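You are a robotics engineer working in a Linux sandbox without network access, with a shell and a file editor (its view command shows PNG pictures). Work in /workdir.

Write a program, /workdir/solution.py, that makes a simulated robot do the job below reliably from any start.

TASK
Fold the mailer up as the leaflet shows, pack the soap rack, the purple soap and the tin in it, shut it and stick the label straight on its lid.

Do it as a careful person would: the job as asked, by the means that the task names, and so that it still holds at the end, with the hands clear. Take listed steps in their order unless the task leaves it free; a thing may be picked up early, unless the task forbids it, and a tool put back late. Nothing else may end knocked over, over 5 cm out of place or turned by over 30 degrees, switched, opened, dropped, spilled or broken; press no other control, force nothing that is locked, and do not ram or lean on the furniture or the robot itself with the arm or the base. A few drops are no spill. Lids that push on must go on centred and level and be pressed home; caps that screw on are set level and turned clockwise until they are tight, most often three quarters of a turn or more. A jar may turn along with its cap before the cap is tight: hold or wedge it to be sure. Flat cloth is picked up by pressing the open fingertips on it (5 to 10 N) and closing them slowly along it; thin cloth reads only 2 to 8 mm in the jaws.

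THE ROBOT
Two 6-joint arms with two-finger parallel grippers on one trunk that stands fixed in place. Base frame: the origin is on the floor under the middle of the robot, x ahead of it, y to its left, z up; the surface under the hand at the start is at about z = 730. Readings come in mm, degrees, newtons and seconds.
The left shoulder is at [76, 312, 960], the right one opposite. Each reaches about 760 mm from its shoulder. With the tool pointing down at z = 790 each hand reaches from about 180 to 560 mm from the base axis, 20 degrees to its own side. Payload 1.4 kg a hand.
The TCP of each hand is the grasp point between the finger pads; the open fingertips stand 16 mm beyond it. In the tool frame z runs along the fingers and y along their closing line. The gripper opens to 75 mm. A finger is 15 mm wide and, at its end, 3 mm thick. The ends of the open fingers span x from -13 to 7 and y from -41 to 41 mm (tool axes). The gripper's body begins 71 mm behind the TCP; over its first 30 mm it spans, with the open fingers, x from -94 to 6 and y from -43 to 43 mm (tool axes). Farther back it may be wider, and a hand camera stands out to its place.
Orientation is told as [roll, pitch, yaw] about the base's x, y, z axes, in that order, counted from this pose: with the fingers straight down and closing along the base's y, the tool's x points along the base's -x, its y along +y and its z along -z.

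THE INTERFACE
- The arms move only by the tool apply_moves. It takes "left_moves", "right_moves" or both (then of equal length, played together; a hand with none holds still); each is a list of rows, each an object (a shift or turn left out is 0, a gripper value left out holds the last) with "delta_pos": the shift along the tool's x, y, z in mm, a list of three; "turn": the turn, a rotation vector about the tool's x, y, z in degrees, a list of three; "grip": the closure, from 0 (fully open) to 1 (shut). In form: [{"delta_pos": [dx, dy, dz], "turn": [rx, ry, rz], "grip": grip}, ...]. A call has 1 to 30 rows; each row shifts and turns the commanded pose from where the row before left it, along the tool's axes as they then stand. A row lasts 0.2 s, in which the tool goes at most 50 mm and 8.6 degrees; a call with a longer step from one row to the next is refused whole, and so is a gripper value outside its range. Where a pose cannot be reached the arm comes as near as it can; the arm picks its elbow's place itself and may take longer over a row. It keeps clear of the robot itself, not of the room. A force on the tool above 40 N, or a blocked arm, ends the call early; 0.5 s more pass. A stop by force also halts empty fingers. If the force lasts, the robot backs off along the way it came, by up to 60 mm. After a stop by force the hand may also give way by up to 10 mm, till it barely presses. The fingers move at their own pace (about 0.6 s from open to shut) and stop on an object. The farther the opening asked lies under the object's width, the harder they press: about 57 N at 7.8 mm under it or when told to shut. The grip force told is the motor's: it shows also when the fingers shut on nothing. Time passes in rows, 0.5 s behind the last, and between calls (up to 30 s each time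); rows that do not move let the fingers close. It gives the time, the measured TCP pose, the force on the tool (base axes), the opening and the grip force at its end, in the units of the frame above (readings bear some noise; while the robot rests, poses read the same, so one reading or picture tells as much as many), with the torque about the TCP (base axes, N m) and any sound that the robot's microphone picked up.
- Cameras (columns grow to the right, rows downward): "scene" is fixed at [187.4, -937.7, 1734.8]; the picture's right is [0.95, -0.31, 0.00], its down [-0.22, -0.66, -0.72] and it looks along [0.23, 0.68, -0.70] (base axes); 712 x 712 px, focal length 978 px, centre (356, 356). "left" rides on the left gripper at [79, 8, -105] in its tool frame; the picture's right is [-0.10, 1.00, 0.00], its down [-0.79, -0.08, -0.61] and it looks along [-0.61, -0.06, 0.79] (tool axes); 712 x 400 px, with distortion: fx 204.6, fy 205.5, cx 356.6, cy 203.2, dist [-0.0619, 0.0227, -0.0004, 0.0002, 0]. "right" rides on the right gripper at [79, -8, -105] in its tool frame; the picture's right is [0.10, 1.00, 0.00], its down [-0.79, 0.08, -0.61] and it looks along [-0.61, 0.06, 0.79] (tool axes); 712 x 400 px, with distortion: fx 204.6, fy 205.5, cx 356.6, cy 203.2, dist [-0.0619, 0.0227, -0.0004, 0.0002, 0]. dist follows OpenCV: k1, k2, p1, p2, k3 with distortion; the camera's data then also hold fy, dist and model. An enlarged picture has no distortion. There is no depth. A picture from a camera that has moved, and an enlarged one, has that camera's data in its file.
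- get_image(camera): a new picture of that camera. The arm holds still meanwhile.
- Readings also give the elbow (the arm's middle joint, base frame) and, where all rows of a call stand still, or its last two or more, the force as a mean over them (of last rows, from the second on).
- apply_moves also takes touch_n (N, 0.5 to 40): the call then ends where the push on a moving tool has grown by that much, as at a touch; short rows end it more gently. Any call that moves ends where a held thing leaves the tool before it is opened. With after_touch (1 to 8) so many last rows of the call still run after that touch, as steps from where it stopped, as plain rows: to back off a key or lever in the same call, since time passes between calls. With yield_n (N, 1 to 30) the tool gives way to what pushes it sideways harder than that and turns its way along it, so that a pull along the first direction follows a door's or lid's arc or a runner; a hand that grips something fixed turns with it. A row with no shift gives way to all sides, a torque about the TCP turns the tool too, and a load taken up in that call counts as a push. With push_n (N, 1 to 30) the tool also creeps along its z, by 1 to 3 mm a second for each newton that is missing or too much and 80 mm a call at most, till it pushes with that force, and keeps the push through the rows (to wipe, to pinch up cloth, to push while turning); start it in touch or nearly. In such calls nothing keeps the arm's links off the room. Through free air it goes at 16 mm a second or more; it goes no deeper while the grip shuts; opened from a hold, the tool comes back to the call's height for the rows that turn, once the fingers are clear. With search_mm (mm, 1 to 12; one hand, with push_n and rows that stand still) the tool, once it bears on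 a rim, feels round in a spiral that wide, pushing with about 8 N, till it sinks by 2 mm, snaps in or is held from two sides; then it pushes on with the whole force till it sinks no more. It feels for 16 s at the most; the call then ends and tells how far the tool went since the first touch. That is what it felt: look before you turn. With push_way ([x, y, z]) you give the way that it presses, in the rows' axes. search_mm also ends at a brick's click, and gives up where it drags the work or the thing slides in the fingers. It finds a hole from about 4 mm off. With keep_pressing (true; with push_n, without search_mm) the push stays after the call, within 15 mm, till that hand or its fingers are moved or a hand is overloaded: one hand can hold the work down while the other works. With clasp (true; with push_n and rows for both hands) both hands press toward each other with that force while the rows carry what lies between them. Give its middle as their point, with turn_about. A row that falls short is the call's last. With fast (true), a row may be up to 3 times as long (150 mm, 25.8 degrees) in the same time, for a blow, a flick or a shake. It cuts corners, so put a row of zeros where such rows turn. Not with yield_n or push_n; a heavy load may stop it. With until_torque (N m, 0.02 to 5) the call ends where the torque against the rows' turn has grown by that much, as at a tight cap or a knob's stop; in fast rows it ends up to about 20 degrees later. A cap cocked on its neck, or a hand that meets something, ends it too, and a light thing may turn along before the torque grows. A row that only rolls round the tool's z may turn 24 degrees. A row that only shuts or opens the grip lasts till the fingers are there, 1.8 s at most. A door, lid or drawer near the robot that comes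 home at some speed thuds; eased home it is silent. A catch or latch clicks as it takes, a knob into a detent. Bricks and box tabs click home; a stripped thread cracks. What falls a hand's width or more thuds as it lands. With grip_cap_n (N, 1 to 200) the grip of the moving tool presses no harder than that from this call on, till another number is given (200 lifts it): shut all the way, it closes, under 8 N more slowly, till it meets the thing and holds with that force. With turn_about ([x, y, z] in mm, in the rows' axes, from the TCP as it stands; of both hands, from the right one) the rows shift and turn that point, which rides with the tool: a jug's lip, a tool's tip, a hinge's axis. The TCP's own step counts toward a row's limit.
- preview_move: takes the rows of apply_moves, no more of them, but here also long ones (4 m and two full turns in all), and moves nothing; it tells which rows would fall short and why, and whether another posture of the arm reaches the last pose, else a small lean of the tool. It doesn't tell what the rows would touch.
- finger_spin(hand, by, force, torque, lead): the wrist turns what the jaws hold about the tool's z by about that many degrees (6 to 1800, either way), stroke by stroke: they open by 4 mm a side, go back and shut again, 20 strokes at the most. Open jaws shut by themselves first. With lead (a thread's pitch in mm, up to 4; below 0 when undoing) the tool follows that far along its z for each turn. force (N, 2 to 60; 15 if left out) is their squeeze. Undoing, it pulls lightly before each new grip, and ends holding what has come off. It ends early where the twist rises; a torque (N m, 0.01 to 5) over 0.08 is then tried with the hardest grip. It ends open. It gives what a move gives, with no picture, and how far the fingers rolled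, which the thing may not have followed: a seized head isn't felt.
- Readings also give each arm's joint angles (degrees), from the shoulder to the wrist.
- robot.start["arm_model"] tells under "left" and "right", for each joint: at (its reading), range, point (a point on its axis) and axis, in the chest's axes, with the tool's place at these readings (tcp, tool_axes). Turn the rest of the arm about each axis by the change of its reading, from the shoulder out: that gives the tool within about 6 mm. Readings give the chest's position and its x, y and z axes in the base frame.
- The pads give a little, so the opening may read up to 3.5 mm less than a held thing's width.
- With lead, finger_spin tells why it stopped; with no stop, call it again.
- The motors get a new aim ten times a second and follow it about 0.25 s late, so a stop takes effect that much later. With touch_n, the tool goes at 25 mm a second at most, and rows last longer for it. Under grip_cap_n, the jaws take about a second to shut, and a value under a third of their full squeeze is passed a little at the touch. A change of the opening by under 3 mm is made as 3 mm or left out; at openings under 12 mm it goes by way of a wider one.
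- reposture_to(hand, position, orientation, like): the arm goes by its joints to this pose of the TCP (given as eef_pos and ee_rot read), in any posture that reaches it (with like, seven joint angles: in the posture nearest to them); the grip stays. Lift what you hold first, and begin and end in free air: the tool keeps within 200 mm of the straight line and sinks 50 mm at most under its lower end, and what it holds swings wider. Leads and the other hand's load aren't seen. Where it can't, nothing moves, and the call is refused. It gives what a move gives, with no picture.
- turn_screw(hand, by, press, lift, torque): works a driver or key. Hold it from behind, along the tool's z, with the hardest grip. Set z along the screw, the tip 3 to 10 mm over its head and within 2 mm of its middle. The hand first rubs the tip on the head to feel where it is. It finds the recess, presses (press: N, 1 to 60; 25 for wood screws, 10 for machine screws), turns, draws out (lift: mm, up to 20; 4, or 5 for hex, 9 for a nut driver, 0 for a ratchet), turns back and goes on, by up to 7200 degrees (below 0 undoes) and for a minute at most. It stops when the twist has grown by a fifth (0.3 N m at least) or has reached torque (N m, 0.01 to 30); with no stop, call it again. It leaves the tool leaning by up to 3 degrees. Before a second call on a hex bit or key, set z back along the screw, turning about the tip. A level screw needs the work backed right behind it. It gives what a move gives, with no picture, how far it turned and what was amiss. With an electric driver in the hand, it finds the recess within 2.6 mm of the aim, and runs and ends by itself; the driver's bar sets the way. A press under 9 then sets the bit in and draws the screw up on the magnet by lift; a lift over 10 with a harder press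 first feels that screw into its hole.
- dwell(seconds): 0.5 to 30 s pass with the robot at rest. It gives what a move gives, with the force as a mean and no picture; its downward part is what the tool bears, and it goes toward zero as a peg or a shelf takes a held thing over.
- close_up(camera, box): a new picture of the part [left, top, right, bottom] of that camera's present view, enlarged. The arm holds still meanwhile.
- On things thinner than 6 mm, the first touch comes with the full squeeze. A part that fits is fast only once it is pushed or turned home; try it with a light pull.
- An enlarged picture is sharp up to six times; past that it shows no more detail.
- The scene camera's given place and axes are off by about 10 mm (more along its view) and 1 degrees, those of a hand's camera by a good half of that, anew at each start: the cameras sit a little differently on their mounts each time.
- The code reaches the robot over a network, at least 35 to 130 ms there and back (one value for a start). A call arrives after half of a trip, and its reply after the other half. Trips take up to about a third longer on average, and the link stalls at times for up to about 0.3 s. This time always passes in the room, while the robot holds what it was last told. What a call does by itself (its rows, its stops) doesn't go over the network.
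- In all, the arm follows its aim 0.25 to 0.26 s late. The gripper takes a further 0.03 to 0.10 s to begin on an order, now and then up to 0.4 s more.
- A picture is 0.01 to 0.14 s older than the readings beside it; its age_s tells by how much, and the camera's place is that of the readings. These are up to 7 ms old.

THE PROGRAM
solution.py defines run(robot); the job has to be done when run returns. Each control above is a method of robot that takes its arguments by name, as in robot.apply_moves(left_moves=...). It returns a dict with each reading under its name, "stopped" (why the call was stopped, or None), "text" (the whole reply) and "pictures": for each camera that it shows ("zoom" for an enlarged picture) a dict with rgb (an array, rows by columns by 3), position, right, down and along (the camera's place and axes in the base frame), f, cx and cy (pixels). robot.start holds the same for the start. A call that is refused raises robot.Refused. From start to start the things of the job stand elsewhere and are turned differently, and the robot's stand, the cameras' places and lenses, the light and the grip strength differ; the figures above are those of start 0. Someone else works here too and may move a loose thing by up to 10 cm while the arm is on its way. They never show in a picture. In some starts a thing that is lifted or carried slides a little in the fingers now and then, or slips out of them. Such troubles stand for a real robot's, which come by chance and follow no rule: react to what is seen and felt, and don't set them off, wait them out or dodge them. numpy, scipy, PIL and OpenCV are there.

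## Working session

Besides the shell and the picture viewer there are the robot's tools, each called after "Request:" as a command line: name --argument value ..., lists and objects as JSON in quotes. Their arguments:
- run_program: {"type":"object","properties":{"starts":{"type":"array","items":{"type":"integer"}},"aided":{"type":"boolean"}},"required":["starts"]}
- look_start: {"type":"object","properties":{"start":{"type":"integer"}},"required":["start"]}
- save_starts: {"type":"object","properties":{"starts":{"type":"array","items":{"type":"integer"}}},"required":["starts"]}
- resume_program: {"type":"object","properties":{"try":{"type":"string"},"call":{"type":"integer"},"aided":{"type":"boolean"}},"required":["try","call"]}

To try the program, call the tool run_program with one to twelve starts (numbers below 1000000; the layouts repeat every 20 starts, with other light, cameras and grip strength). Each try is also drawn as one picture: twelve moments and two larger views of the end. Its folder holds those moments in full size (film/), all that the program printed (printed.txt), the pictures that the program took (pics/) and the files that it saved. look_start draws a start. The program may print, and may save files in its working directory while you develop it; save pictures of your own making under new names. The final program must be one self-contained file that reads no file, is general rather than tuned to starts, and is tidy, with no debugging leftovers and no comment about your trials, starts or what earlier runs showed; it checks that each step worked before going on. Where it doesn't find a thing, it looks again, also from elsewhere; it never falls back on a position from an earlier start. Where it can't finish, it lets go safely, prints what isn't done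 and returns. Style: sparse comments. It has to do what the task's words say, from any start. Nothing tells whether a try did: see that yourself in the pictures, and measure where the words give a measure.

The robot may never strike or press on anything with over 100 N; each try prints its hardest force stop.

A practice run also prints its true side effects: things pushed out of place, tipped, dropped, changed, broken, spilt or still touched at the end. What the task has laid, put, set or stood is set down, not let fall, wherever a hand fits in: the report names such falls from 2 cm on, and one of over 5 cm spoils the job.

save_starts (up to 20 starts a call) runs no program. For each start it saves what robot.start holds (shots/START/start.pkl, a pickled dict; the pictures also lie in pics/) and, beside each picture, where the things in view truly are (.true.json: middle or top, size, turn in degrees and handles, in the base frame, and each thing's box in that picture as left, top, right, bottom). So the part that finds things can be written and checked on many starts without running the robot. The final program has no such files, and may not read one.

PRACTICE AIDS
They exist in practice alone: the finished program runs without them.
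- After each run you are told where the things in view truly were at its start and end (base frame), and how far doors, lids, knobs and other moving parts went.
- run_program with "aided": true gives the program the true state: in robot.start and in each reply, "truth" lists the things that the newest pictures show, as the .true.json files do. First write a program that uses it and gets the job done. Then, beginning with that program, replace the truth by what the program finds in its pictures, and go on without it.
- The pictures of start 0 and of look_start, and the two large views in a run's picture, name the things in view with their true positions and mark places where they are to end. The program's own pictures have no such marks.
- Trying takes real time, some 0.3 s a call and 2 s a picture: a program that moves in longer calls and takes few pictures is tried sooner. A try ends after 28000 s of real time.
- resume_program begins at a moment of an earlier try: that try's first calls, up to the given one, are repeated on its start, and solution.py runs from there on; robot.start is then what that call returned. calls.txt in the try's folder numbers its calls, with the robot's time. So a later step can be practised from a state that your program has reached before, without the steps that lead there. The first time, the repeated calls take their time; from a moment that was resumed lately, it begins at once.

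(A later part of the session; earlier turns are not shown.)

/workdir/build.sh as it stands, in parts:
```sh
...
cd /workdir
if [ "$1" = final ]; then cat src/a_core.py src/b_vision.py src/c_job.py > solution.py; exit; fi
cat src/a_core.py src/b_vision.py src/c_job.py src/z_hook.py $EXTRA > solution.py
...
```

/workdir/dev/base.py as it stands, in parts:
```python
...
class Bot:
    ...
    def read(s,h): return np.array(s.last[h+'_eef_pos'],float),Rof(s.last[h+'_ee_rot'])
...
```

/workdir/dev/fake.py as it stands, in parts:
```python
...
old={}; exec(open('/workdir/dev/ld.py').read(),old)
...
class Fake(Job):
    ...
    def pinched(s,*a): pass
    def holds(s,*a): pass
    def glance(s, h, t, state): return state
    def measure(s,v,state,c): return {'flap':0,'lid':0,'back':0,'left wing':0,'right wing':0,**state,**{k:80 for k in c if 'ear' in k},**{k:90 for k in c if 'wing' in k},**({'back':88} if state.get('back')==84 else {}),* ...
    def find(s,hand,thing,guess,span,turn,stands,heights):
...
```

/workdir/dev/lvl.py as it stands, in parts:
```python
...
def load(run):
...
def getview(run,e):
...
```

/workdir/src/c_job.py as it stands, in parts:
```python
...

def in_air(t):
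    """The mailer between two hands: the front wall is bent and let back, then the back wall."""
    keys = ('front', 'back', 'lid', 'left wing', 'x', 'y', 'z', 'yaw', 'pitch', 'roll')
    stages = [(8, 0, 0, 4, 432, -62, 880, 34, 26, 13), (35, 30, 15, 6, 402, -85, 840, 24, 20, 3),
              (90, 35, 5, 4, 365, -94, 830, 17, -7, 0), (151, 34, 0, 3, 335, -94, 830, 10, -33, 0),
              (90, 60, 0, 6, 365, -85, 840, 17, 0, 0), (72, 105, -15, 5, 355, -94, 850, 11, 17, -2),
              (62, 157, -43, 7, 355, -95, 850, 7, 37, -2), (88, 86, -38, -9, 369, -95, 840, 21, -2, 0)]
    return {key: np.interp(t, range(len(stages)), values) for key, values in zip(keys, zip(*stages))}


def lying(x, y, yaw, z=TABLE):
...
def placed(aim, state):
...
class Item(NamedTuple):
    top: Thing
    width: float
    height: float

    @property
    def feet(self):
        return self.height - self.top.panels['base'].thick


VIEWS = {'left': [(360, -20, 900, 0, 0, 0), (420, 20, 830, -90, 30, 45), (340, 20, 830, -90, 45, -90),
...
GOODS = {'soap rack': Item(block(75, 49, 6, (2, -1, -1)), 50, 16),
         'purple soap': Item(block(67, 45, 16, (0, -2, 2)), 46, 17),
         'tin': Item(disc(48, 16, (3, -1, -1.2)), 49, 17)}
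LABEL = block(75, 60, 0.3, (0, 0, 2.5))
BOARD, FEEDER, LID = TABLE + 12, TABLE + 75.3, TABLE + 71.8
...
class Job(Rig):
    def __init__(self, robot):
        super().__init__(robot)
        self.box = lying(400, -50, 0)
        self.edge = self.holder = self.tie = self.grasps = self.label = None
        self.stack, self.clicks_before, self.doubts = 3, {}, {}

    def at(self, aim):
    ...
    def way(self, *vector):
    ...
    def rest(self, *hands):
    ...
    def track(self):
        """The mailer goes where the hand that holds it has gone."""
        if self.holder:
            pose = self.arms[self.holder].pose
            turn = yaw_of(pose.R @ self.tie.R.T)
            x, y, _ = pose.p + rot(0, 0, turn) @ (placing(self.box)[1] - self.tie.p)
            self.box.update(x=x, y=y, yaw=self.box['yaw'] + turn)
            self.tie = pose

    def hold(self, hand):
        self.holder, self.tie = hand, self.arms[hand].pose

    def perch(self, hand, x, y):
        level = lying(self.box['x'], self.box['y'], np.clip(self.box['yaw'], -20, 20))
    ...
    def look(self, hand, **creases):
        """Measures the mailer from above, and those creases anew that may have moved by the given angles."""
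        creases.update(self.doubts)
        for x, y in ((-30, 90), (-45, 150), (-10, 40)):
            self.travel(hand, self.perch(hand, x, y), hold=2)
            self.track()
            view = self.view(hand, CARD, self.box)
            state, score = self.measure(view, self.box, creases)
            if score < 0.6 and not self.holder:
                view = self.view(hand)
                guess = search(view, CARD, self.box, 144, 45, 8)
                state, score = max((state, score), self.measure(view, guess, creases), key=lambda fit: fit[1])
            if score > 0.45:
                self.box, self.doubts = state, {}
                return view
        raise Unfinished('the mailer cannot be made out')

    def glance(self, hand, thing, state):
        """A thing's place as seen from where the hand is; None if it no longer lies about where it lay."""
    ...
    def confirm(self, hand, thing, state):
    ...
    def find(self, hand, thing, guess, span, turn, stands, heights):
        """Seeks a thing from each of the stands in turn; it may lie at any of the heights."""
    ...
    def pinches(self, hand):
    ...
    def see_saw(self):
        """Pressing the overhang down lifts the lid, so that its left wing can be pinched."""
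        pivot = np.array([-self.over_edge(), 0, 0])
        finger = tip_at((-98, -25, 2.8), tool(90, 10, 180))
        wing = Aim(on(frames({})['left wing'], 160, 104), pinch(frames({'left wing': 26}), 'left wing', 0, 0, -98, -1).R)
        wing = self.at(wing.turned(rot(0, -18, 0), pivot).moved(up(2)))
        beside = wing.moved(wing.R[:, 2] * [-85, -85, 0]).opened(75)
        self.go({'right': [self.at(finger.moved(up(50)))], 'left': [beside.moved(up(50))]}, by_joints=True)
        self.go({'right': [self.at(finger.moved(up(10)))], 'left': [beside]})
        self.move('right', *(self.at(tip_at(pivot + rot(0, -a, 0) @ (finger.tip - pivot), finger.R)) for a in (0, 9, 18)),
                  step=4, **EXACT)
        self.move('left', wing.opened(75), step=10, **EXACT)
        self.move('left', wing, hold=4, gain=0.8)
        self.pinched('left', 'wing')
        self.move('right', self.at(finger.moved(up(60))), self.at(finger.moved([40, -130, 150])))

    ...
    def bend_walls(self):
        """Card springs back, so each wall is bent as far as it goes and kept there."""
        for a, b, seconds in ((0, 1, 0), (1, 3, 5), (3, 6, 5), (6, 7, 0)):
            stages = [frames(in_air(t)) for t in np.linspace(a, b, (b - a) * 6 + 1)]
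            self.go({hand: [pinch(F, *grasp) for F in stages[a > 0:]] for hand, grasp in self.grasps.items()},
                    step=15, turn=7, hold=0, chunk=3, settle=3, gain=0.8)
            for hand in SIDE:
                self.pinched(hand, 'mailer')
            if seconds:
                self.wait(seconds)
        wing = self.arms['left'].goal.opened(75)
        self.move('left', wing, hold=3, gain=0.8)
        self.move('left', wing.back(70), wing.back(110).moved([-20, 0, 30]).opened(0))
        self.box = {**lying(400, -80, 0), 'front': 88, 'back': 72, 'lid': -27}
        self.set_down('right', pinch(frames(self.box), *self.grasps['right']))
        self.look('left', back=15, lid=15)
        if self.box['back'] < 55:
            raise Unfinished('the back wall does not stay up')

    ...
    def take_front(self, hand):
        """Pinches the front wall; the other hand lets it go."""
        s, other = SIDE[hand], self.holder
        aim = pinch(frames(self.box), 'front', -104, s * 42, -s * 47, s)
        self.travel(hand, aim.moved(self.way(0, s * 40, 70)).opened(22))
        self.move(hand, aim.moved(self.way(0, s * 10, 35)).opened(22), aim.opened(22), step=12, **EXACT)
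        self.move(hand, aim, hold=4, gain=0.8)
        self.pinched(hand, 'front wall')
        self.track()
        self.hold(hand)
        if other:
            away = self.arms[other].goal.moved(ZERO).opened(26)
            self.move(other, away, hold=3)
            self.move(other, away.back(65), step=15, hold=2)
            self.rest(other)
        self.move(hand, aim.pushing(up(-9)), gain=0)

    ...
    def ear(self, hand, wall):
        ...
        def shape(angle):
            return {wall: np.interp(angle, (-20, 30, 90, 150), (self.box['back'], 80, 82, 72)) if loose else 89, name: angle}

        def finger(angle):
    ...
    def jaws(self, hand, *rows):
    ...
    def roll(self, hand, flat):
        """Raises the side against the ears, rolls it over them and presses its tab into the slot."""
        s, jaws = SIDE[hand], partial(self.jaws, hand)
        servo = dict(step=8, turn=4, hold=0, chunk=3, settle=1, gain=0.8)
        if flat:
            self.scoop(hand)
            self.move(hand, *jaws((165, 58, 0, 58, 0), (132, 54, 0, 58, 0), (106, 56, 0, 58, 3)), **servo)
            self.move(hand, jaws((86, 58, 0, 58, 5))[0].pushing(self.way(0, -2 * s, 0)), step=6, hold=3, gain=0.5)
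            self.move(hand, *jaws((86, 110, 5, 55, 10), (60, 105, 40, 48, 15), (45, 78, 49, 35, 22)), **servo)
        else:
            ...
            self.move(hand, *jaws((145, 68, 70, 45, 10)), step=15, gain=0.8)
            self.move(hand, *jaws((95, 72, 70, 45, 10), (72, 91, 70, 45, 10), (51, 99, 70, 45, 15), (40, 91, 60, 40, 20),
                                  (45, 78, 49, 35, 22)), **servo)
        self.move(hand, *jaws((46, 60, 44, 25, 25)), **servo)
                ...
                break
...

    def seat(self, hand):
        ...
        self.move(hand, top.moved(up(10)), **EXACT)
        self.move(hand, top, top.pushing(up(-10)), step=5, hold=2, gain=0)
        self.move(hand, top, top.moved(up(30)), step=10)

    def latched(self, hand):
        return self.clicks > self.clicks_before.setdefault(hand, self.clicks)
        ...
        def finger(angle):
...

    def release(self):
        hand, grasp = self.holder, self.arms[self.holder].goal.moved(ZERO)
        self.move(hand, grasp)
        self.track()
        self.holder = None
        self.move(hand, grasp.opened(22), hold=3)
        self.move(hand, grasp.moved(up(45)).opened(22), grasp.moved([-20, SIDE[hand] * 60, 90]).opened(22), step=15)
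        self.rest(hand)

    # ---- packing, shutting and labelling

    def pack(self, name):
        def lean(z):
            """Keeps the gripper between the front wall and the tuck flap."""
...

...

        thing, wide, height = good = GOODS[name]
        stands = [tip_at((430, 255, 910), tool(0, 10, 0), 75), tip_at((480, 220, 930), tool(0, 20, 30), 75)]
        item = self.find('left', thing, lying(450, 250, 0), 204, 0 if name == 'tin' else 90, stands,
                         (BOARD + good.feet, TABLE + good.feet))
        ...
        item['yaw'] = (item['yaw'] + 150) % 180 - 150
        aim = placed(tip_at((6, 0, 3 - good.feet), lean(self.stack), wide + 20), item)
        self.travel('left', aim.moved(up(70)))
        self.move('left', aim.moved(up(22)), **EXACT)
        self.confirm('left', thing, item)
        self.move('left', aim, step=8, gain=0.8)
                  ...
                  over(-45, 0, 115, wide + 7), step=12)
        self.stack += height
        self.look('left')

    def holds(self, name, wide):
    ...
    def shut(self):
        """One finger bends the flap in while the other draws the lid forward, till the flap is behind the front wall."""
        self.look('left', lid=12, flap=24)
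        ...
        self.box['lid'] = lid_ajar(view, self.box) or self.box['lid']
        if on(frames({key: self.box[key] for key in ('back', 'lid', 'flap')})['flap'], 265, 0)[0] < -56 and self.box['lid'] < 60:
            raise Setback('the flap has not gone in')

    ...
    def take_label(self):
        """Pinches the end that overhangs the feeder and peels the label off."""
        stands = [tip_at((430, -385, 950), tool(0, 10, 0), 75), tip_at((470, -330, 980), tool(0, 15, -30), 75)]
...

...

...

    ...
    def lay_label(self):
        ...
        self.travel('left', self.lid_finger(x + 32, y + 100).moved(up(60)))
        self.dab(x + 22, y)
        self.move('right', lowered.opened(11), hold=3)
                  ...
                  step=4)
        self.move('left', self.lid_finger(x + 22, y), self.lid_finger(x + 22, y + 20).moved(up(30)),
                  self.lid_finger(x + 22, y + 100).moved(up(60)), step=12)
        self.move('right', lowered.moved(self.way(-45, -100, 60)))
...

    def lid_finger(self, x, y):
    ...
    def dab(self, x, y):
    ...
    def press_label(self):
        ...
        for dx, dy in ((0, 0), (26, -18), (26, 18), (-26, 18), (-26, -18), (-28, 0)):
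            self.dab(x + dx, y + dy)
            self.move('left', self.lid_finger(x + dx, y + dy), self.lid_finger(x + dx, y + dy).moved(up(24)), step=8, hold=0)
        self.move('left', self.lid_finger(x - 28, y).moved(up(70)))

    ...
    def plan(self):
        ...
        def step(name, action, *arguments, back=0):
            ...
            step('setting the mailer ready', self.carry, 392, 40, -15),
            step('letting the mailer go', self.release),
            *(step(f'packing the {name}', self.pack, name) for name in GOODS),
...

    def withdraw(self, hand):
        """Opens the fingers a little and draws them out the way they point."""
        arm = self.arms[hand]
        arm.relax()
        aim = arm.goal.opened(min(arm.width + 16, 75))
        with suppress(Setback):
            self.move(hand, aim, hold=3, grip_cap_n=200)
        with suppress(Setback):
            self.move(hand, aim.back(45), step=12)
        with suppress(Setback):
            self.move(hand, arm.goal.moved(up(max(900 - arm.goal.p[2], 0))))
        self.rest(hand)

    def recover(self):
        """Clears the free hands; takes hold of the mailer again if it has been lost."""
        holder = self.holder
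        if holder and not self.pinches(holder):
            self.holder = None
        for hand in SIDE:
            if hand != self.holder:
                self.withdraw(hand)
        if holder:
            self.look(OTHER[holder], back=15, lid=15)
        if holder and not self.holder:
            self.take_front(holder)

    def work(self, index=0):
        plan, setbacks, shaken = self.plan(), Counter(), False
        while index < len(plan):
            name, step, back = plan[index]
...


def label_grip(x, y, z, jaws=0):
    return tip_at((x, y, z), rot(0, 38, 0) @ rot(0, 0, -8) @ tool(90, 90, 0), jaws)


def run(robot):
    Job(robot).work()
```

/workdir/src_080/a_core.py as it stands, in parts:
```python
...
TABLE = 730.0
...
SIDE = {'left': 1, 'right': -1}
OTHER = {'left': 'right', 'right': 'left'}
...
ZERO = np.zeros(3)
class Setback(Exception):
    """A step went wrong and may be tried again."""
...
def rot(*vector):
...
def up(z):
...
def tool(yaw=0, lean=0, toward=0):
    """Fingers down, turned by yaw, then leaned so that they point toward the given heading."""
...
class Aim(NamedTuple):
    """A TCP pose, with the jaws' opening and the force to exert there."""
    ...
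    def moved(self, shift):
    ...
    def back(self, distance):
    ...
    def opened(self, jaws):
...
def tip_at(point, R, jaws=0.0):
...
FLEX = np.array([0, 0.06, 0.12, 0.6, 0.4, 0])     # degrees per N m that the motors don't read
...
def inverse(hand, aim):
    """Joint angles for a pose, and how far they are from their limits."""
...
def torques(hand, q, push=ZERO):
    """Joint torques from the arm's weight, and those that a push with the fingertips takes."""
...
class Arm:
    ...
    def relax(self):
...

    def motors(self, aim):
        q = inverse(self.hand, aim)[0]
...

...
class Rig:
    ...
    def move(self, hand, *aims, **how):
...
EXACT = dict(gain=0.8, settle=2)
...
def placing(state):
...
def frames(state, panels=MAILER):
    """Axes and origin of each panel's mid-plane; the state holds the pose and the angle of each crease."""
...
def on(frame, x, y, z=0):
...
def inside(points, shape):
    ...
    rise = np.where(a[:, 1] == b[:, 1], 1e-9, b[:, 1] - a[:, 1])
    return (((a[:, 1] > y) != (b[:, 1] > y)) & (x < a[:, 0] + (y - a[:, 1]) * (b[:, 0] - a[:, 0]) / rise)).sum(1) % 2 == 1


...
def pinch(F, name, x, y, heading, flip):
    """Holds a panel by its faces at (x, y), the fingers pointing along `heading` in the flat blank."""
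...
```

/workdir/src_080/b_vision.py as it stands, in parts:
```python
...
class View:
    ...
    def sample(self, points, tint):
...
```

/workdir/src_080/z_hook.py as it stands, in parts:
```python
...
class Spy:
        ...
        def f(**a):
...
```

View /workdir/v/m.png

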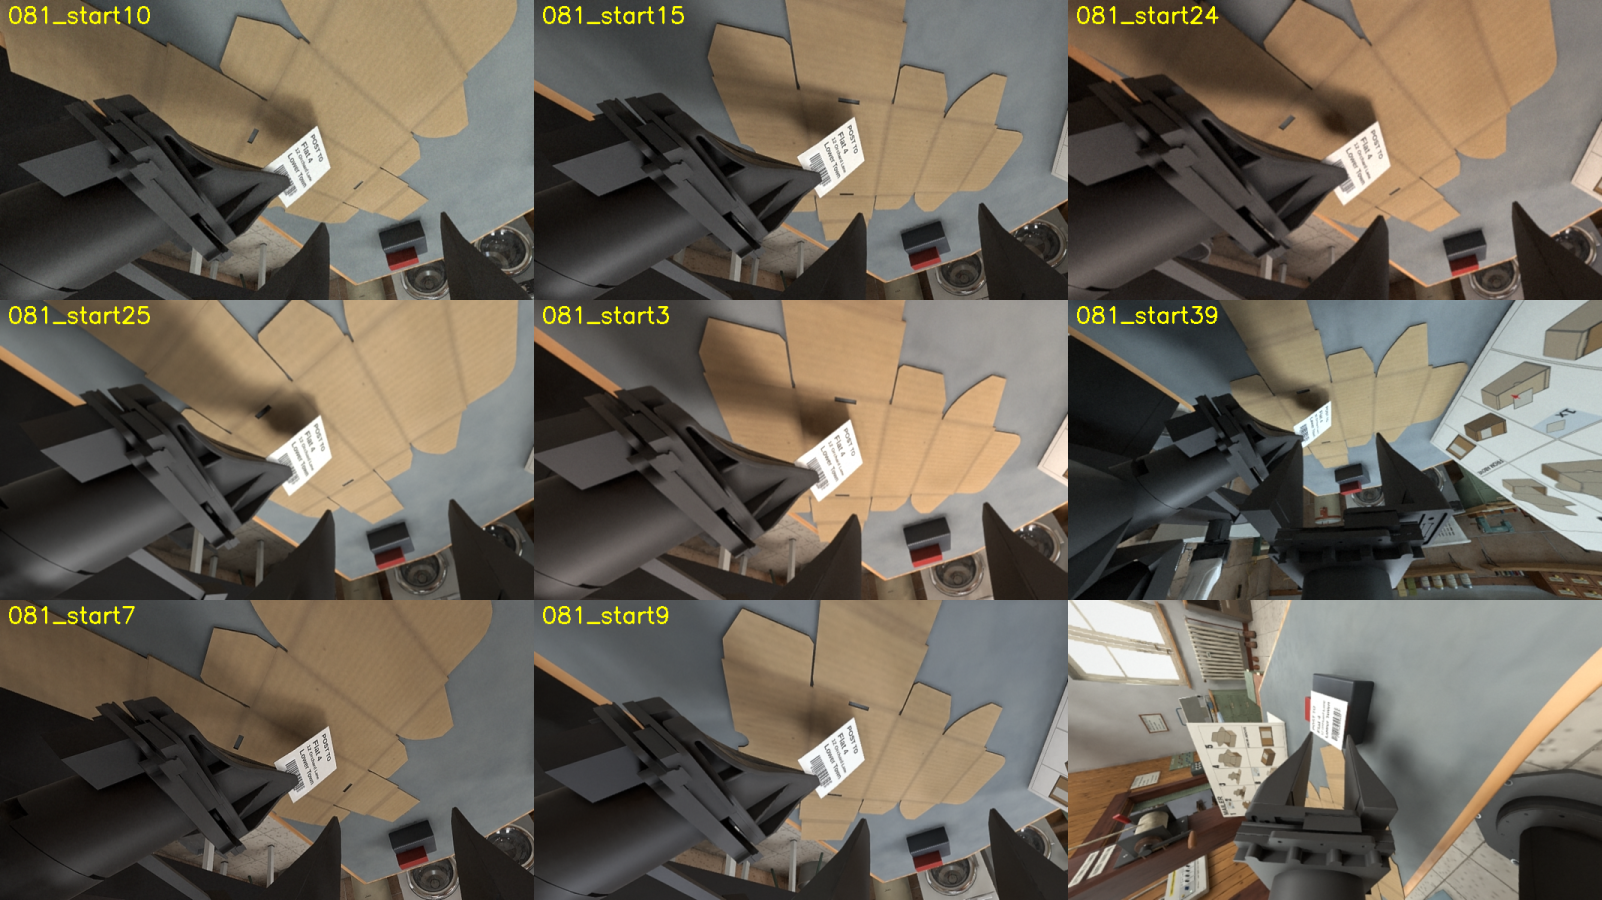

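```bash
cd /workdir && grep -n "def gap" -A14 dev/ld.py; grep -n "def hand_pts" -A12 dev/ld.py; cat > dev/f4.py <<'E'
import sys,pickle; sys.argv=['x']; __name__='f'; exec(open('/workdir/dev/fake.py').read())
res=[]
for yaw in (-105,-90,-75,-60,-45):
  for lean in (30,38,46):
    for tow in (-75,-90,-105,-120):
      g=m=999
      for box in (lying(392,40,-15),lying(405,52,-11),lying(375,30,-19)):
        L=placed(tip_at((22,-21,71.8),tool(yaw,lean,tow)),box); ql,ml=inverse('left',L); m=min(m,ml,inverse('left',placed(tip_at((32,79,132),tool(yaw,lean,tow)),box))[1])
        for x,z in ((-24,84),(-50,80),(-65,92)):
            qr=inverse('right',placed(label_grip(x,-21,z,11),box))[0]
            gg=old['gap'](ql,qr,0,11)
            if x<-30: g=min(g,gg[0])
      res.append((round(g),round(m),yaw,lean,tow))
print(sorted([r for r in res if r[1]>10],reverse=True)[:14]); print([r for r in res if r[2:]==(-75,38,-90)])
box=lying(392,40,-15); ql=inverse('left',placed(tip_at((22,-21,71.8),tool(-75,38,-90)),box))[0]
for x,z in ((-24,84),(-50,80),(-65,92),(-65,82)): print(old['gap'](ql,inverse('right',placed(label_grip(x,-21,z,11),box))[0],0,11))
E
python3 dev/f4.py; grep -n "^7[2-9]\|^8[01]" runs/081_start39/calls.txt | cut -c1-250
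```

```text
12:def hand_pts(h,p,R,w):
13-    q,m=ik(h,p,R); S,k=spheres(h,q,w); sel=(k>=1)&(k!=6)&(k!=7)&(k!=8)
14-    pl=np.array([(x,y,z) for x in np.linspace(-96,8,11) for y in np.linspace(-43,43,9) for z in(-62,-85)])
15-    A=np.r_[finger_pts(w,4),pl]@R.T+p
16-    return np.r_[A,S[sel]],np.r_[np.zeros(len(A)),RAD[k[sel]]]
17-def pdist(P,poly):
18-    poly=np.array(poly,float); a=poly; b=np.roll(poly,-1,0); d=b-a
19-    t=np.clip(((P[:,None,:2]-a)*d).sum(2)/(d*d).sum(1),0,1); e=np.linalg.norm(P[:,None,:2]-a-t[...,None]*d,axis=2).min(1)
20-    x,y=P[:,0:1],P[:,1:2]; ins=((((a[:,1]>y)!=(b[:,1]>y))&(x<a[:,0]+(y-a[:,1])*d[:,0]/np.where(d[:,1]==0,1e-9,d[:,1]))).sum(1)%2)==1
21-    return ins,e
22-def clear(h,p,R,w,F,lim=12):
23-    P,r=hand_pts(h,p,R,w); out={}
24-    for n,(Rn,pn) in F.items():
[(49, 12, -105, 38, -90), (47, 23, -90, 46, -90), (47, 16, -105, 30, -90), (45, 38, -60, 30, -75), (45, 27, -90, 38, -90), (43, 42, -60, 38, -75), (43, 39, -75, 30, -75), (42, 27, -90, 30, -90), (42, 23, -75, 46, -90), (40, 25, -75, 38, -90), (39, 43, -60, 46, -75), (39, 34, -90, 30, -75), (39, 19, -105, 30, -75), (38, 43, -75, 38, -75)]
[(40, 25, -75, 38, -90)]
(np.float64(30.709572380449877), np.int64(7), np.int64(8))
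(np.float64(53.04750840949656), np.int64(6), np.int64(7))
(np.float64(49.10283450697928), np.int64(0), np.int64(2))
(np.float64(55.3513278669688), np.int64(0), np.int64(2))
72:72 129.5 s apply_moves
73:73 132.1 s apply_moves
74:74 132.9 s reposture_to
75:75 134.2 s apply_moves
76:76 135.0 s reposture_to
77:77 135.9 s reposture_to
78:78 137.0 s apply_moves
79:79 137.9 s reposture_to
80:80 138.8 s reposture_to
81:81 139.9 s apply_moves
```

```bash
cd /workdir && grep -n "def gap" -B22 -A8 dev/*.py | grep -v "^--" | cut -d- -f3- | cut -c1-230 | head -50; cat > dev/f5.py <<'E'
import sys,pickle; sys.argv=['x']; __name__='f'; exec(open('/workdir/dev/fake.py').read())
import glob
for d in sorted(glob.glob('/workdir/runs/08[01]_start*')):
    L,S=pickle.load(open(d+'/log.pkl','rb'))
    if S and 30 in S: E={h:a['errors'] for h,a in S[30]['arms'].items()}; box=S[30]['job']['box']
    elif d.endswith('081_start39'): E={h:a['errors'] for h,a in pickle.load(open('/workdir/runs/080_start39/log.pkl','rb'))[1][30]['arms'].items()}; box=lying(475,-39,-15,TABLE-69)
    else: continue
    def mot(h,aim):
        q=inverse(h,placed(aim,box))[0]; return q-E[h][:6]-FLEX*torques(h,q)[0]
    out=[]
    for T in ((-75,38,-90),(-90,38,-90),(-90,44,-90),(-60,30,-75)):
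        ql=mot('left',tip_at((22,-21,71.8),tool(*T)))
        out.append(' '.join('%.0f(%d,%d)'%old['gap'](ql,mot('right',label_grip(x,-21,z,11)),0,11) for x,z in ((-26,84),(-57,83),(-67,92))))
    print(d[-11:],' | '.join(out))
E
python3 dev/f5.py
```

```text
        for x in np.linspace(x0,7.5,max(2,int((7.5-x0)/step)+1)):
            for y in (0,t): out+=[(x,w/2+y,z),(x,-w/2-y,z)]
        for y in np.arange(step,t,step):
            for x in (x0,7.5): out+=[(x,w/2+y,z),(x,-w/2-y,z)]
    return np.array(out)
def spheres(h,q,w=0):
    p,R,F=fk(h,q,True); o=[f[0] for f in F]; s=SIDE[h]; S=[]
    T=lambda *v:p+R@np.array(v,float)
    for t in np.linspace(0,1,8): S.append((o[1]+(o[2]-o[1])*t,0))
    f=(o[3]-o[2])/FORE; n=np.cross(f,F[2][1]); e1=rv(F[2][1]*KINK)@f; e2=np.cross(e1,F[2][1])
    for t in np.linspace(40,245,7): S.append((o[3]-e1*(245-t),1))
    S+=[(o[3]+F[3][1]*k*15,2) for k in (-1,1)]
    n=F[4][1]*s
    S+=[(o[4]+n*k,3) for k in (50,75)]+[((o[4]+o[3])/2+n*45,4)]
    S+=[(T(-44,0,z),5) for z in (-100,-125,-150,-175)]
    S+=[(T(x,y,-74),6) for x in (-82,-44,-5) for y in (-30,0,30)]
    S+=[(T(x,y*(w/2+12),-56),6) for x in (-82,-55,-30,-5) for y in (-1,1)]
    S+=[(T(x,y*(w/2+6),z),7) for x,z in((-40,-35),(-20,-35),(0,-35),(-22,-18),(0,-18)) for y in (-1,1)]
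    S+=[(T(x,y*w/2,z),8) for x,z in((-10,-3),(2,-3),(1,10)) for y in (-1,1)]
    S+=[(T(87,8*s,-122),9)]+[(T(x,4*s,-123),10) for x in (5,25,45,65)]
    return np.array([x[0] for x in S]),np.array([x[1] for x in S])
RAD=np.array([35,33,33,33,25,30,14,10,6,15,6.])
dev/col.py:28:def gap(ql,qr,wl=0,wr=0,rad=None):
    rad=RAD if rad is None else rad
    A,a=spheres('left',ql,wl); B,b=spheres('right',qr,wr)
    D=np.linalg.norm(A[:,None]-B[None],axis=2)-rad[a][:,None]-rad[b][None]; i,j=np.unravel_index(D.argmin(),D.shape)
    return D[i,j],a[i],b[j]
080_start10 38(7,8) 56(0,2) 45(0,2) | 35(6,6) 59(0,2) 48(0,2) | 33(6,6) 61(0,2) 50(0,2) | 29(9,6) 52(9,6) 48(0,2)
080_start24 38(6,7) 48(0,2) 37(0,2) | 34(6,7) 51(0,2) 40(0,2) | 33(6,7) 53(0,2) 42(0,2) | 27(9,6) 51(0,2) 40(0,2)
080_start25 38(6,7) 55(0,2) 45(0,2) | 35(6,7) 59(0,2) 48(0,2) | 34(6,7) 60(0,2) 50(0,2) | 28(9,6) 54(9,6) 48(0,2)
080_start26 29(7,8) 41(0,2) 28(0,2) | 26(6,7) 46(0,2) 32(0,2) | 24(6,7) 45(0,2) 31(0,2) | 18(9,6) 39(9,6) 37(0,2)
080_start31 42(6,7) 54(0,2) 44(0,2) | 38(6,7) 57(0,2) 47(0,2) | 37(6,7) 59(0,2) 49(0,2) | 25(9,6) 51(9,6) 47(0,2)
080_start34 40(6,7) 59(0,2) 50(0,2) | 36(6,7) 62(0,2) 52(0,2) | 35(6,7) 64(6,7) 55(0,2) | 32(9,6) 57(9,6) 51(0,2)
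080_start36 39(7,8) 54(0,2) 43(0,2) | 38(6,7) 57(0,2) 46(0,2) | 36(6,7) 59(0,2) 48(0,2) | 26(9,6) 51(9,6) 46(0,2)
080_start37 35(6,7) 60(6,7) 56(0,2) | 32(6,7) 57(6,7) 60(0,2) | 29(6,7) 56(6,7) 62(6,7) | 24(9,6) 49(9,6) 57(9,6)
080_start38 26(6,7) 50(6,7) 49(0,2) | 22(6,6) 48(6,7) 52(6,7) | 19(6,6) 48(6,7) 53(6,7) | 21(7,8) 43(6,7) 46(6,7)
080_start39 34(6,6) 61(6,7) 56(0,2) | 29(6,6) 58(6,7) 60(0,2) | 28(6,6) 58(6,7) 62(0,2) | 28(9,6) 51(9,6) 57(9,6)
/080_start9 34(7,8) 59(0,2) 50(0,2) | 33(6,7) 59(6,7) 53(0,2) | 34(6,7) 60(6,7) 55(0,2) | 28(7,8) 56(6,7) 51(0,2)
081_start39 35(7,8) 61(0,2) 54(0,2) | 30(6,6) 59(6,7) 63(6,7) | 29(6,6) 58(6,7) 64(6,7) | 27(9,6) 51(9,6) 57(9,6)
```

```bash
cd /workdir && cat > dev/pk1.py <<'E'
exec(open('/workdir/dev/lvl.py').read())
ims=[]
for run in ('080_start9','080_start25'):
    L,S=load(run)
    for name in GOODS:
        e=[e for e in L if e['step']=='packing the '+name][-1]; v=getview(run,e); ims.append(cv2.resize(np.ascontiguousarray(v.rgb[...,::-1]),(534,300)))
L,S=load('080_start9')
for name in GOODS:
    e=[e for e in L if e['step']=='packing the '+name and e['by']=='still_there'][-1]; v=getview('080_start9',e); ims.append(cv2.resize(np.ascontiguousarray(v.rgb[...,::-1]),(534,300)))
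cv2.imwrite('v/m.png',np.vstack([np.hstack(ims[i:i+3]) for i in (0,3,6)]))
E
python3 dev/pk1.py
```

```text
(no output)
```

View /workdir/v/m.png

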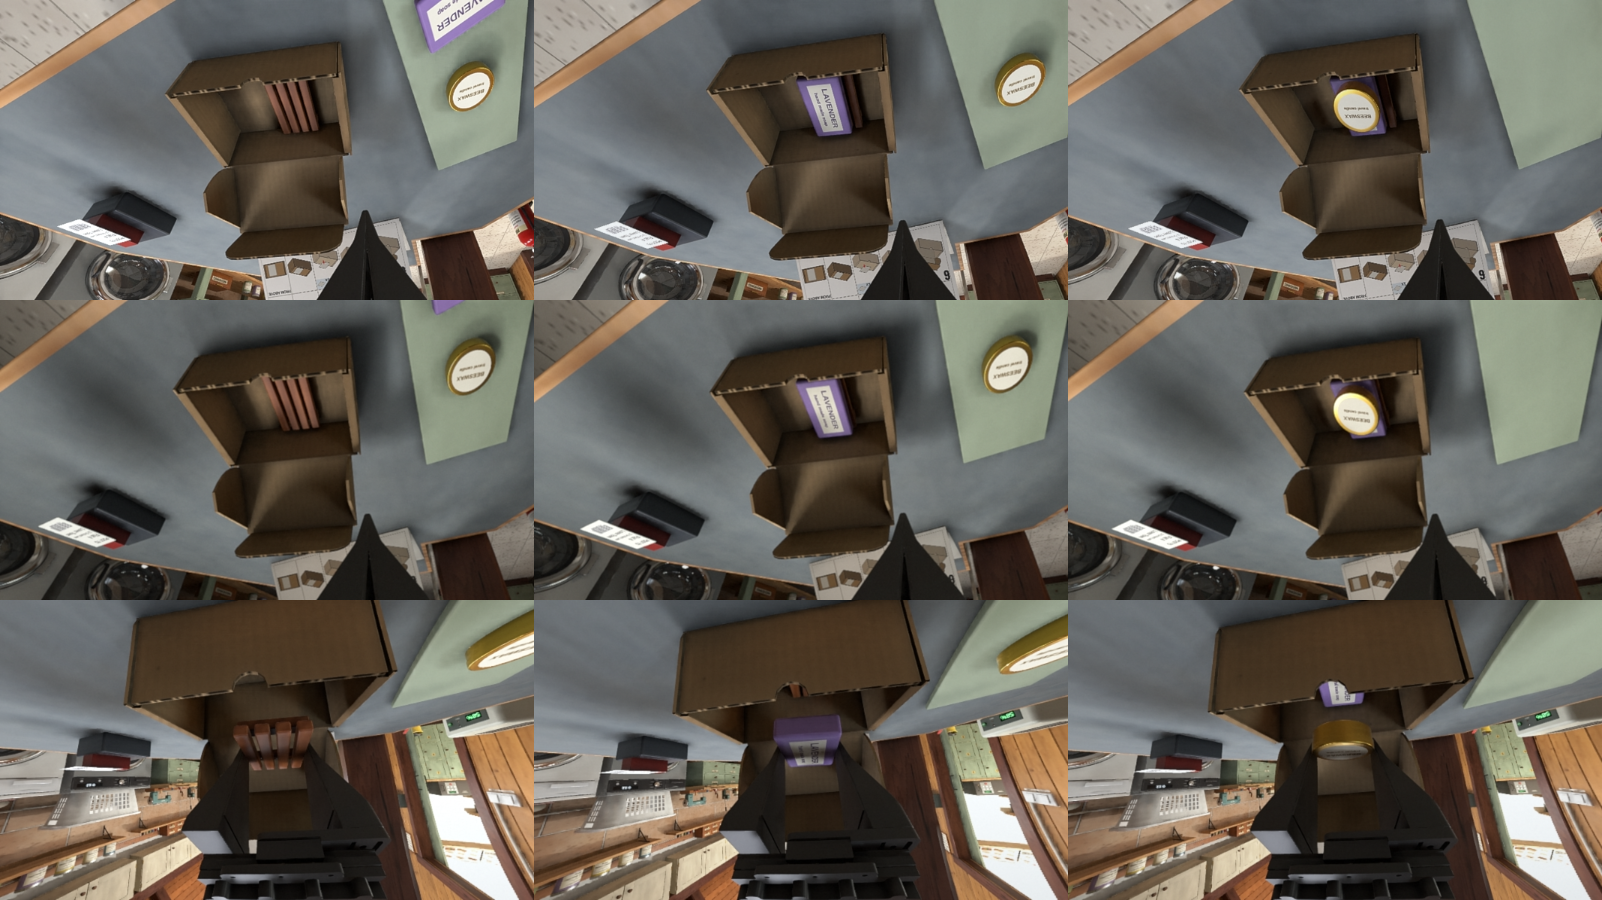

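```bash
cd /workdir && cat > dev/pk2.py <<'E'
exec(open('/workdir/dev/lvl.py').read())
def contents(run,e,dx=0):
    v=getview(run,e); b=e['out'][0]
    grid=np.array([on(placing(b),x+dx,y+dx,25) for x in range(-21,36,4) for y in range(-57,36,4)])
    return np.array([v.sample(grid,t) for t in np.eye(3)])
def ch(a,b):
    d=a-b; d=d-np.median(d); return (np.abs(d).max(0)>0.4).mean()
for d in sorted(glob.glob('/workdir/runs/080_start*')):
    run=d.split('/')[-1]; L,S=load(run)
    es=[[e for e in L if e['step']==s and 'out' in e] for s in ['setting the mailer ready']+['packing the '+n for n in GOODS]+['tucking the flap in']]
    if not es[-1]: continue
    es=[e[-1] for e in es[:4]]+[es[4][0]]
    C=[contents(run,e) for e in es]
    print(run,'change',*['%.2f'%ch(a,b) for a,b in zip(C,C[1:])],'null 1.5mm',*['%.2f'%ch(c,contents(run,e,1.5)) for c,e in zip(C[:3],es)],'null 3mm',*['%.2f'%ch(c,contents(run,e,3)) for c,e in zip(C[:3],es)])
E
python3 dev/pk2.py
```

```text
080_start10 change 0.32 0.62 0.43 0.00 null 1.5mm 0.02 0.20 0.08 null 3mm 0.03 0.33 0.25
080_start24 change 0.37 0.54 0.33 0.00 null 1.5mm 0.03 0.23 0.06 null 3mm 0.06 0.33 0.24
080_start25 change 0.33 0.56 0.34 0.00 null 1.5mm 0.00 0.21 0.12 null 3mm 0.04 0.32 0.26
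080_start26 change 0.26 0.63 0.42 0.00 null 1.5mm 0.03 0.15 0.09 null 3mm 0.03 0.25 0.21
080_start31 change 0.38 0.59 0.38 0.00 null 1.5mm 0.02 0.23 0.13 null 3mm 0.06 0.36 0.26
080_start34 change 0.33 0.57 0.32 0.00 null 1.5mm 0.01 0.26 0.09 null 3mm 0.04 0.40 0.21
080_start36 change 0.29 0.60 0.36 0.01 null 1.5mm 0.01 0.22 0.10 null 3mm 0.01 0.30 0.25
080_start37 change 0.32 0.69 0.38 0.00 null 1.5mm 0.00 0.19 0.13 null 3mm 0.02 0.30 0.28
080_start38 change 0.32 0.63 0.41 0.00 null 1.5mm 0.01 0.18 0.06 null 3mm 0.01 0.29 0.26
080_start39 change 0.35 0.56 0.31 0.01 null 1.5mm 0.00 0.24 0.09 null 3mm 0.03 0.36 0.31
080_start9 change 0.26 0.61 0.42 0.00 null 1.5mm 0.02 0.25 0.12 null 3mm 0.05 0.31 0.19
```

```bash
cd /workdir && python3 - <<'E'
p='src/c_job.py'; s=open(p).read()
def rep(a,b,n=1):
    global s
    assert s.count(a)==n,(a,s.count(a)); s=s.replace(a,b)
def between(a,b,new):
    global s
    i=s.index(a); j=s.index(b,i); s=s[:i]+new+s[j:]
rep("self.edge = self.holder = self.tie = self.grasps = self.label = None","self.cameras = self.edge = self.grasps = self.packed = self.label = None\n        self.holder = self.tie = None  # the hand that is to hold the mailer, and its pose while it does")
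rep('''        if self.holder:
            pose = self.arms[self.holder].pose
            turn''','''        if self.tie:
            pose = self.arms[self.holder].pose
            turn''')
rep('''    def hold(self, hand):
        self.holder, self.tie = hand, self.arms[hand].pose

''','')
rep("if score < 0.6 and not self.holder:","if score < 0.6 and not self.tie:")
rep('''        s, other = SIDE[hand], self.holder
        aim =''','''        s, other = SIDE[hand], self.holder if self.tie else None
        if other == hand:
            return
        aim =''')
rep("        self.hold(hand)\n","        self.holder, self.tie = hand, self.arms[hand].pose\n")
between("    def release(self):","    # ---- packing",'''    def release(self):
        hand, grasp = self.holder, self.arms[self.holder].goal.moved(ZERO)
        self.track()
        self.holder = self.tie = None
        self.move(hand, grasp)
        self.move(hand, grasp.opened(22), hold=3)
        self.move(hand, grasp.moved(up(45)).opened(22), grasp.moved([-20, SIDE[hand] * 60, 90]).opened(22), step=15)
        self.rest(hand)

''')
between("    def pack(self, name):","        def lean(z):",'''    def contents(self):
        """The colours on a grid inside the mailer."""
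        view = self.look('left')
        grid = np.array([on(placing(self.box), x, y, 25) for x in range(-21, 36, 4) for y in range(-57, 36, 4)])
        return np.nan_to_num([view.sample(grid, tint) for tint in np.eye(3)])

    def pack(self, name):
        good = GOODS[name]
        if self.packed is None:
            self.packed = self.contents()
        stands = [tip_at((430, 255, 910), tool(0, 10, 0), 75), tip_at((480, 220, 930), tool(0, 20, 30), 75),
                  tip_at((370, 150, 960), tool(0, 15, 0), 75)]
        item = self.find('left', good.top, lying(450, 250, 0), 204, 90 * good.turns, stands,
                         (BOARD + good.feet, TABLE + good.feet))
        if item:
            self.put_in(name, {**item, 'yaw': (item['yaw'] + 150) % 180 - 150})
        contents = self.contents()
        change = contents - self.packed
        if (np.abs(change - np.median(change)).max(0) > 0.4).mean() < 0.12:
            raise Setback(f'the {name} ' + ('does not show in the mailer' if item else 'cannot be found'))
        self.packed, self.stack = contents, self.stack + good.height

    def put_in(self, name, item):
''')
between("        thing, wide, height = good = GOODS[name]","        aim = placed(tip_at((6, 0, 3",'''        good = GOODS[name]
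        wide = good.width
''')
rep("self.confirm('left', thing, item)","self.confirm('left', good.top, item)")
rep('''        self.stack += height
        self.look('left')
''','')
rep('''    height: float

''','''    height: float
    turns: bool = True

''')
rep("(3, -1, -1.2)), 49, 17)","(3, -1, -1.2)), 49, 17, turns=False)")
rep("step('letting the mailer go', self.release),","step('letting the mailer go', self.release, back=-1),")
rep("self.dab(x + 22, y)","self.dab(x + 25, y)")
rep("self.lid_finger(x + 22, y), self.lid_finger(x + 22, y + 20)","self.lid_finger(x + 25, y), self.lid_finger(x + 25, y + 20)")
rep("self.lid_finger(x + 22, y + 100)","self.lid_finger(x + 25, y + 100)")
between("    def withdraw(self, hand):","    def work(self",'''    def withdraw(self, hand):
        """Sets down what only this hand holds, opens the fingers a little and draws them out the way they point."""
        arm = self.arms[hand]
        arm.relax()
        with suppress(Setback):
            while arm.laden and not self.arms[OTHER[hand]].laden and arm.pose.p[2] - arm.goal.p[2] < 8:
                self.move(hand, arm.goal.moved(up(-8)), step=4)
        arm.relax()
        aim = arm.goal.opened(min(arm.width + 16, 75))
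        with suppress(Setback):
            self.move(hand, aim, hold=3, grip_cap_n=200)
        with suppress(Setback):
            self.move(hand, aim.back(45), step=12)
        with suppress(Setback):
            self.move(hand, arm.goal.moved(up(max(900 - arm.goal.p[2], 0))))
        self.rest(hand)

    def recover(self):
        """Clears the free hands; takes hold of the mailer again if it has been lost."""
        if self.tie and not self.pinches(self.holder):
            self.tie = None
        for hand in SIDE:
            if hand != self.holder or not self.tie:
                self.withdraw(hand)
        if self.holder:
            self.look(OTHER[self.holder], back=15, lid=15)
            self.take_front(self.holder)

''')
rep('''        for hand in SIDE:
            with suppress(Setback, self.robot.Refused):''','''        for hand in sorted(SIDE, key=lambda hand: hand == self.holder):
            with suppress(Setback, self.robot.Refused):''')
open(p,'w').write(s)
p='src/a_core.py'; s=open(p).read()
rep('''    def motors(self, aim):''','''    @property
    def laden(self):
        return self.width > self.goal.jaws + 1.2

    def motors(self, aim):''')
open(p,'w').write(s)
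E
./build.sh final; awk 'length>120{print FILENAME":"FNR": "length}' src/[abc]_*.py; python3 -m pyflakes solution.py 2>&1 | head; grep -n "" src/c_job.py | sed -n '/def put_in/,/def holds/p'
```

```text
src/a_core.py:375: 122
src/c_job.py:258: 121
src/c_job.py:263: 122
src/c_job.py:375: 125
src/c_job.py:417: 121
src/c_job.py:614: 121
src/c_job.py:634: 129
src/c_job.py:730: 125
python3.13: No module named pyflakes
567:    def put_in(self, name, item):
568:        def lean(z):
569:            """Keeps the gripper between the front wall and the tuck flap."""
570:            return tool(0, np.interp(z, (3, 20, 37, 55, 66), (28, 30, 35, 42, 43)), 0)
571:
572:        def over(x, y, z, jaws=0):
573:            return self.at(tip_at((x + 6, y, z + 3), lean(z), jaws))
574:
575:        good = GOODS[name]
576:        wide = good.width
577:        aim = placed(tip_at((6, 0, 3 - good.feet), lean(self.stack), wide + 20), item)
578:        self.travel('left', aim.moved(up(70)))
579:        self.move('left', aim.moved(up(22)), **EXACT)
580:        self.confirm('left', good.top, item)
581:        self.move('left', aim, step=8, gain=0.8)
582:        self.move('left', aim.opened(0), hold=6, gain=0, grip_cap_n=15)
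583:        self.holds(name, wide)
584:        self.move('left', aim.moved(up(60)).opened(0), step=15)
585:        self.travel('left', over(-40, 150, 112))
586:        self.move('left', over(-40, 0, 108), over(0, 0, 95), hold=2)
587:        seen = self.glance('left', CARD, self.box)
588:        if seen:
589:            self.box = seen
590:        else:
591:            self.move('left', over(-40, 0, 130))
592:            self.look('left')
593:            self.move('left', over(-40, 0, 130), over(0, 0, 95))
594:        self.holds(name, wide)
595:        shaft = [z for z in (66, 55, 37, 20) if z > self.stack + 8]
596:        self.move('left', over(1, 0, 88), **EXACT)
597:        self.move('left', *(over(1, 0, z) for z in (*shaft, self.stack + 6)), step=8, chunk=4, **EXACT)
598:        self.move('left', over(1, 0, self.stack - 1), step=3, hold=2, gain=0)
599:        self.holds(name, wide)
600:        if self.arms['left'].pose.tip[2] > TABLE + self.stack + 16:
601:            self.move('left', *(over(0, 0, z) for z in shaft[::-1]), over(-40, 0, 108), over(-40, 150, 112), step=12)
602:            self.travel('left', aim.moved(up(60)).opened(0))
603:            self.move('left', aim.opened(0), step=8, gain=0.8)
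604:            raise Setback(f'the {name} does not go down into the mailer')
605:        self.move('left', over(1, 0, self.stack, wide + 7), hold=3, gain=0, grip_cap_n=200)
606:        self.move('left', *(over(0, 0, z, wide + 7) for z in shaft[::-1]), over(-15, 0, 90, wide + 7),
607:                  over(-45, 0, 115, wide + 7), step=12)
608:
609:    def holds(self, name, wide):
```

```bash
cd /workdir && python3 - <<'E'
def rep(a,b,n=1):
    global s
    assert s.count(a)==n,(a,s.count(a)); s=s.replace(a,b)
p='src/c_job.py'; s=open(p).read()
rep("arm.pose.p[2] - arm.goal.p[2] < 8:","arm.pose.p[2] - arm.goal.p[2] < 12:")
rep('''        wing = Aim(on(frames({})['left wing'], 160, 104), pinch(frames({'left wing': 26}), 'left wing', 0, 0, -98, -1).R)
''','''        wing = pinch(frames({'left wing': 26}), 'left wing', 0, 0, -98, -1)
        wing = wing._replace(p=on(frames({})['left wing'], 160, 104))
''')
rep('''        self.move('right', *(self.at(tip_at(pivot + rot(0, -a, 0) @ (finger.tip - pivot), finger.R)) for a in (0, 9, 18)),
                  step=4, **EXACT)
''','''        arc = [tip_at(pivot + rot(0, -a, 0) @ (finger.tip - pivot), finger.R) for a in (0, 9, 18)]
        self.move('right', *map(self.at, arc), step=4, **EXACT)
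''')
rep('''            return {wall: np.interp(angle, (-20, 30, 90, 150), (self.box['back'], 80, 82, 72)) if loose else 89, name: angle}
''','''            yielding = np.interp(angle, (-20, 30, 90, 150), (self.box['back'], 80, 82, 72))
            return {wall: yielding if loose else 89, name: angle}
''')
rep('''            self.move(hand, *jaws((95, 72, 70, 45, 10), (72, 91, 70, 45, 10), (51, 99, 70, 45, 15), (40, 91, 60, 40, 20),
                                  (45, 78, 49, 35, 22)), **servo)''','''            self.move(hand, *jaws((95, 72, 70, 45, 10), (72, 91, 70, 45, 10), (51, 99, 70, 45, 15),
                                  (40, 91, 60, 40, 20), (45, 78, 49, 35, 22)), **servo)''')
rep("One finger bends the flap in while the other draws the lid forward, till the flap is behind the front wall.","One finger bends the flap in while the other draws the lid on, till the flap is behind the front wall.")
rep('''        if on(frames({key: self.box[key] for key in ('back', 'lid', 'flap')})['flap'], 265, 0)[0] < -56 and self.box['lid'] < 60:
''','''        flap_end = on(frames({key: self.box[key] for key in ('back', 'lid', 'flap')})['flap'], 265, 0)
        if flap_end[0] < -56 and self.box['lid'] < 60:
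''')
rep('''            self.dab(x + dx, y + dy)
            self.move('left', self.lid_finger(x + dx, y + dy), self.lid_finger(x + dx, y + dy).moved(up(24)), step=8, hold=0)
''','''            finger = self.dab(x + dx, y + dy)
            self.move('left', finger, finger.moved(up(24)), step=8, hold=0)
''')
rep('''step=5, hold=2, gain=0)

    def press_label''','''step=5, hold=2, gain=0)
        return finger

    def press_label''')
rep('''        self.dab(x + 25, y)
''','''        finger = self.dab(x + 25, y)
''')
rep('''        self.move('left', self.lid_finger(x + 25, y), self.lid_finger(x + 25, y + 20).moved(up(30)),
                  self.lid_finger(x + 25, y + 100).moved(up(60)), step=12)
''','''        self.move('left', finger, finger.moved(self.way(0, 20, 30)), finger.moved(self.way(0, 100, 60)), step=12)
''')
rep('''

def label_grip(x, y, z, jaws=0):
    return tip_at((x, y, z), rot(0, 38, 0) @ rot(0, 0, -8) @ tool(90, 90, 0), jaws)
''','')
rep('''def in_air(t):''','''def label_grip(x, y, z, jaws=0):
    """Fingers pointing ahead and down, one above the other."""
    return tip_at((x, y, z), rot(0, 38, 0) @ rot(0, 0, -8) @ tool(90, 90, 0), jaws)


def in_air(t):''')
rep('"""Pinches the end that overhangs the feeder and peels the label off."""','"""Lifts the end that overhangs the feeder, pinches it and peels the label off."""')
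open(p,'w').write(s)
p='src/a_core.py'; s=open(p).read()
rep('''    return (((a[:, 1] > y) != (b[:, 1] > y)) & (x < a[:, 0] + (y - a[:, 1]) * (b[:, 0] - a[:, 0]) / rise)).sum(1) % 2 == 1
''','''    crossed = ((a[:, 1] > y) != (b[:, 1] > y)) & (x < a[:, 0] + (y - a[:, 1]) * (b[:, 0] - a[:, 0]) / rise)
    return crossed.sum(1) % 2 == 1
''')
open(p,'w').write(s)
p='dev/fake.py'; s=open(p).read()
rep("    def holds(s,*a): pass\n","    def holds(s,*a): pass\n    def contents(s): s.look('left'); return np.random.randn(3,50)\n")
open(p,'w').write(s)
E
./build.sh final; awk 'length>120{print FILENAME":"FNR": "length}' src/[abc]_*.py; python3 dev/fake.py 0 'range(40)' 1 7 | grep -v -E "BOARD|FEED" | cut -c1-150; python3 - <<'E'
import ast,re
src=open('/workdir/solution.py').read(); t=ast.parse(src)
names=[n.name for n in ast.walk(t) if isinstance(n,(ast.FunctionDef,ast.ClassDef))]+[x.id for n in t.body if isinstance(n,ast.Assign) for x in ast.walk(n.targets[0]) if isinstance(x,ast.Name)]+[a.asname or a.name for n in t.body if isinstance(n,(ast.Import,ast.ImportFrom)) for a in n.names]
print([n for n in set(names) if len(re.findall(r'\b%s\b'%n,src))<2], len(src.split('\n')))
E
```

```text
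1 time 737.0
7 time 738.8000000000001
['run'] 1492
```

```bash
cd /workdir && cp -r src src_082
./build.sh final
```

```text
(no output)
```

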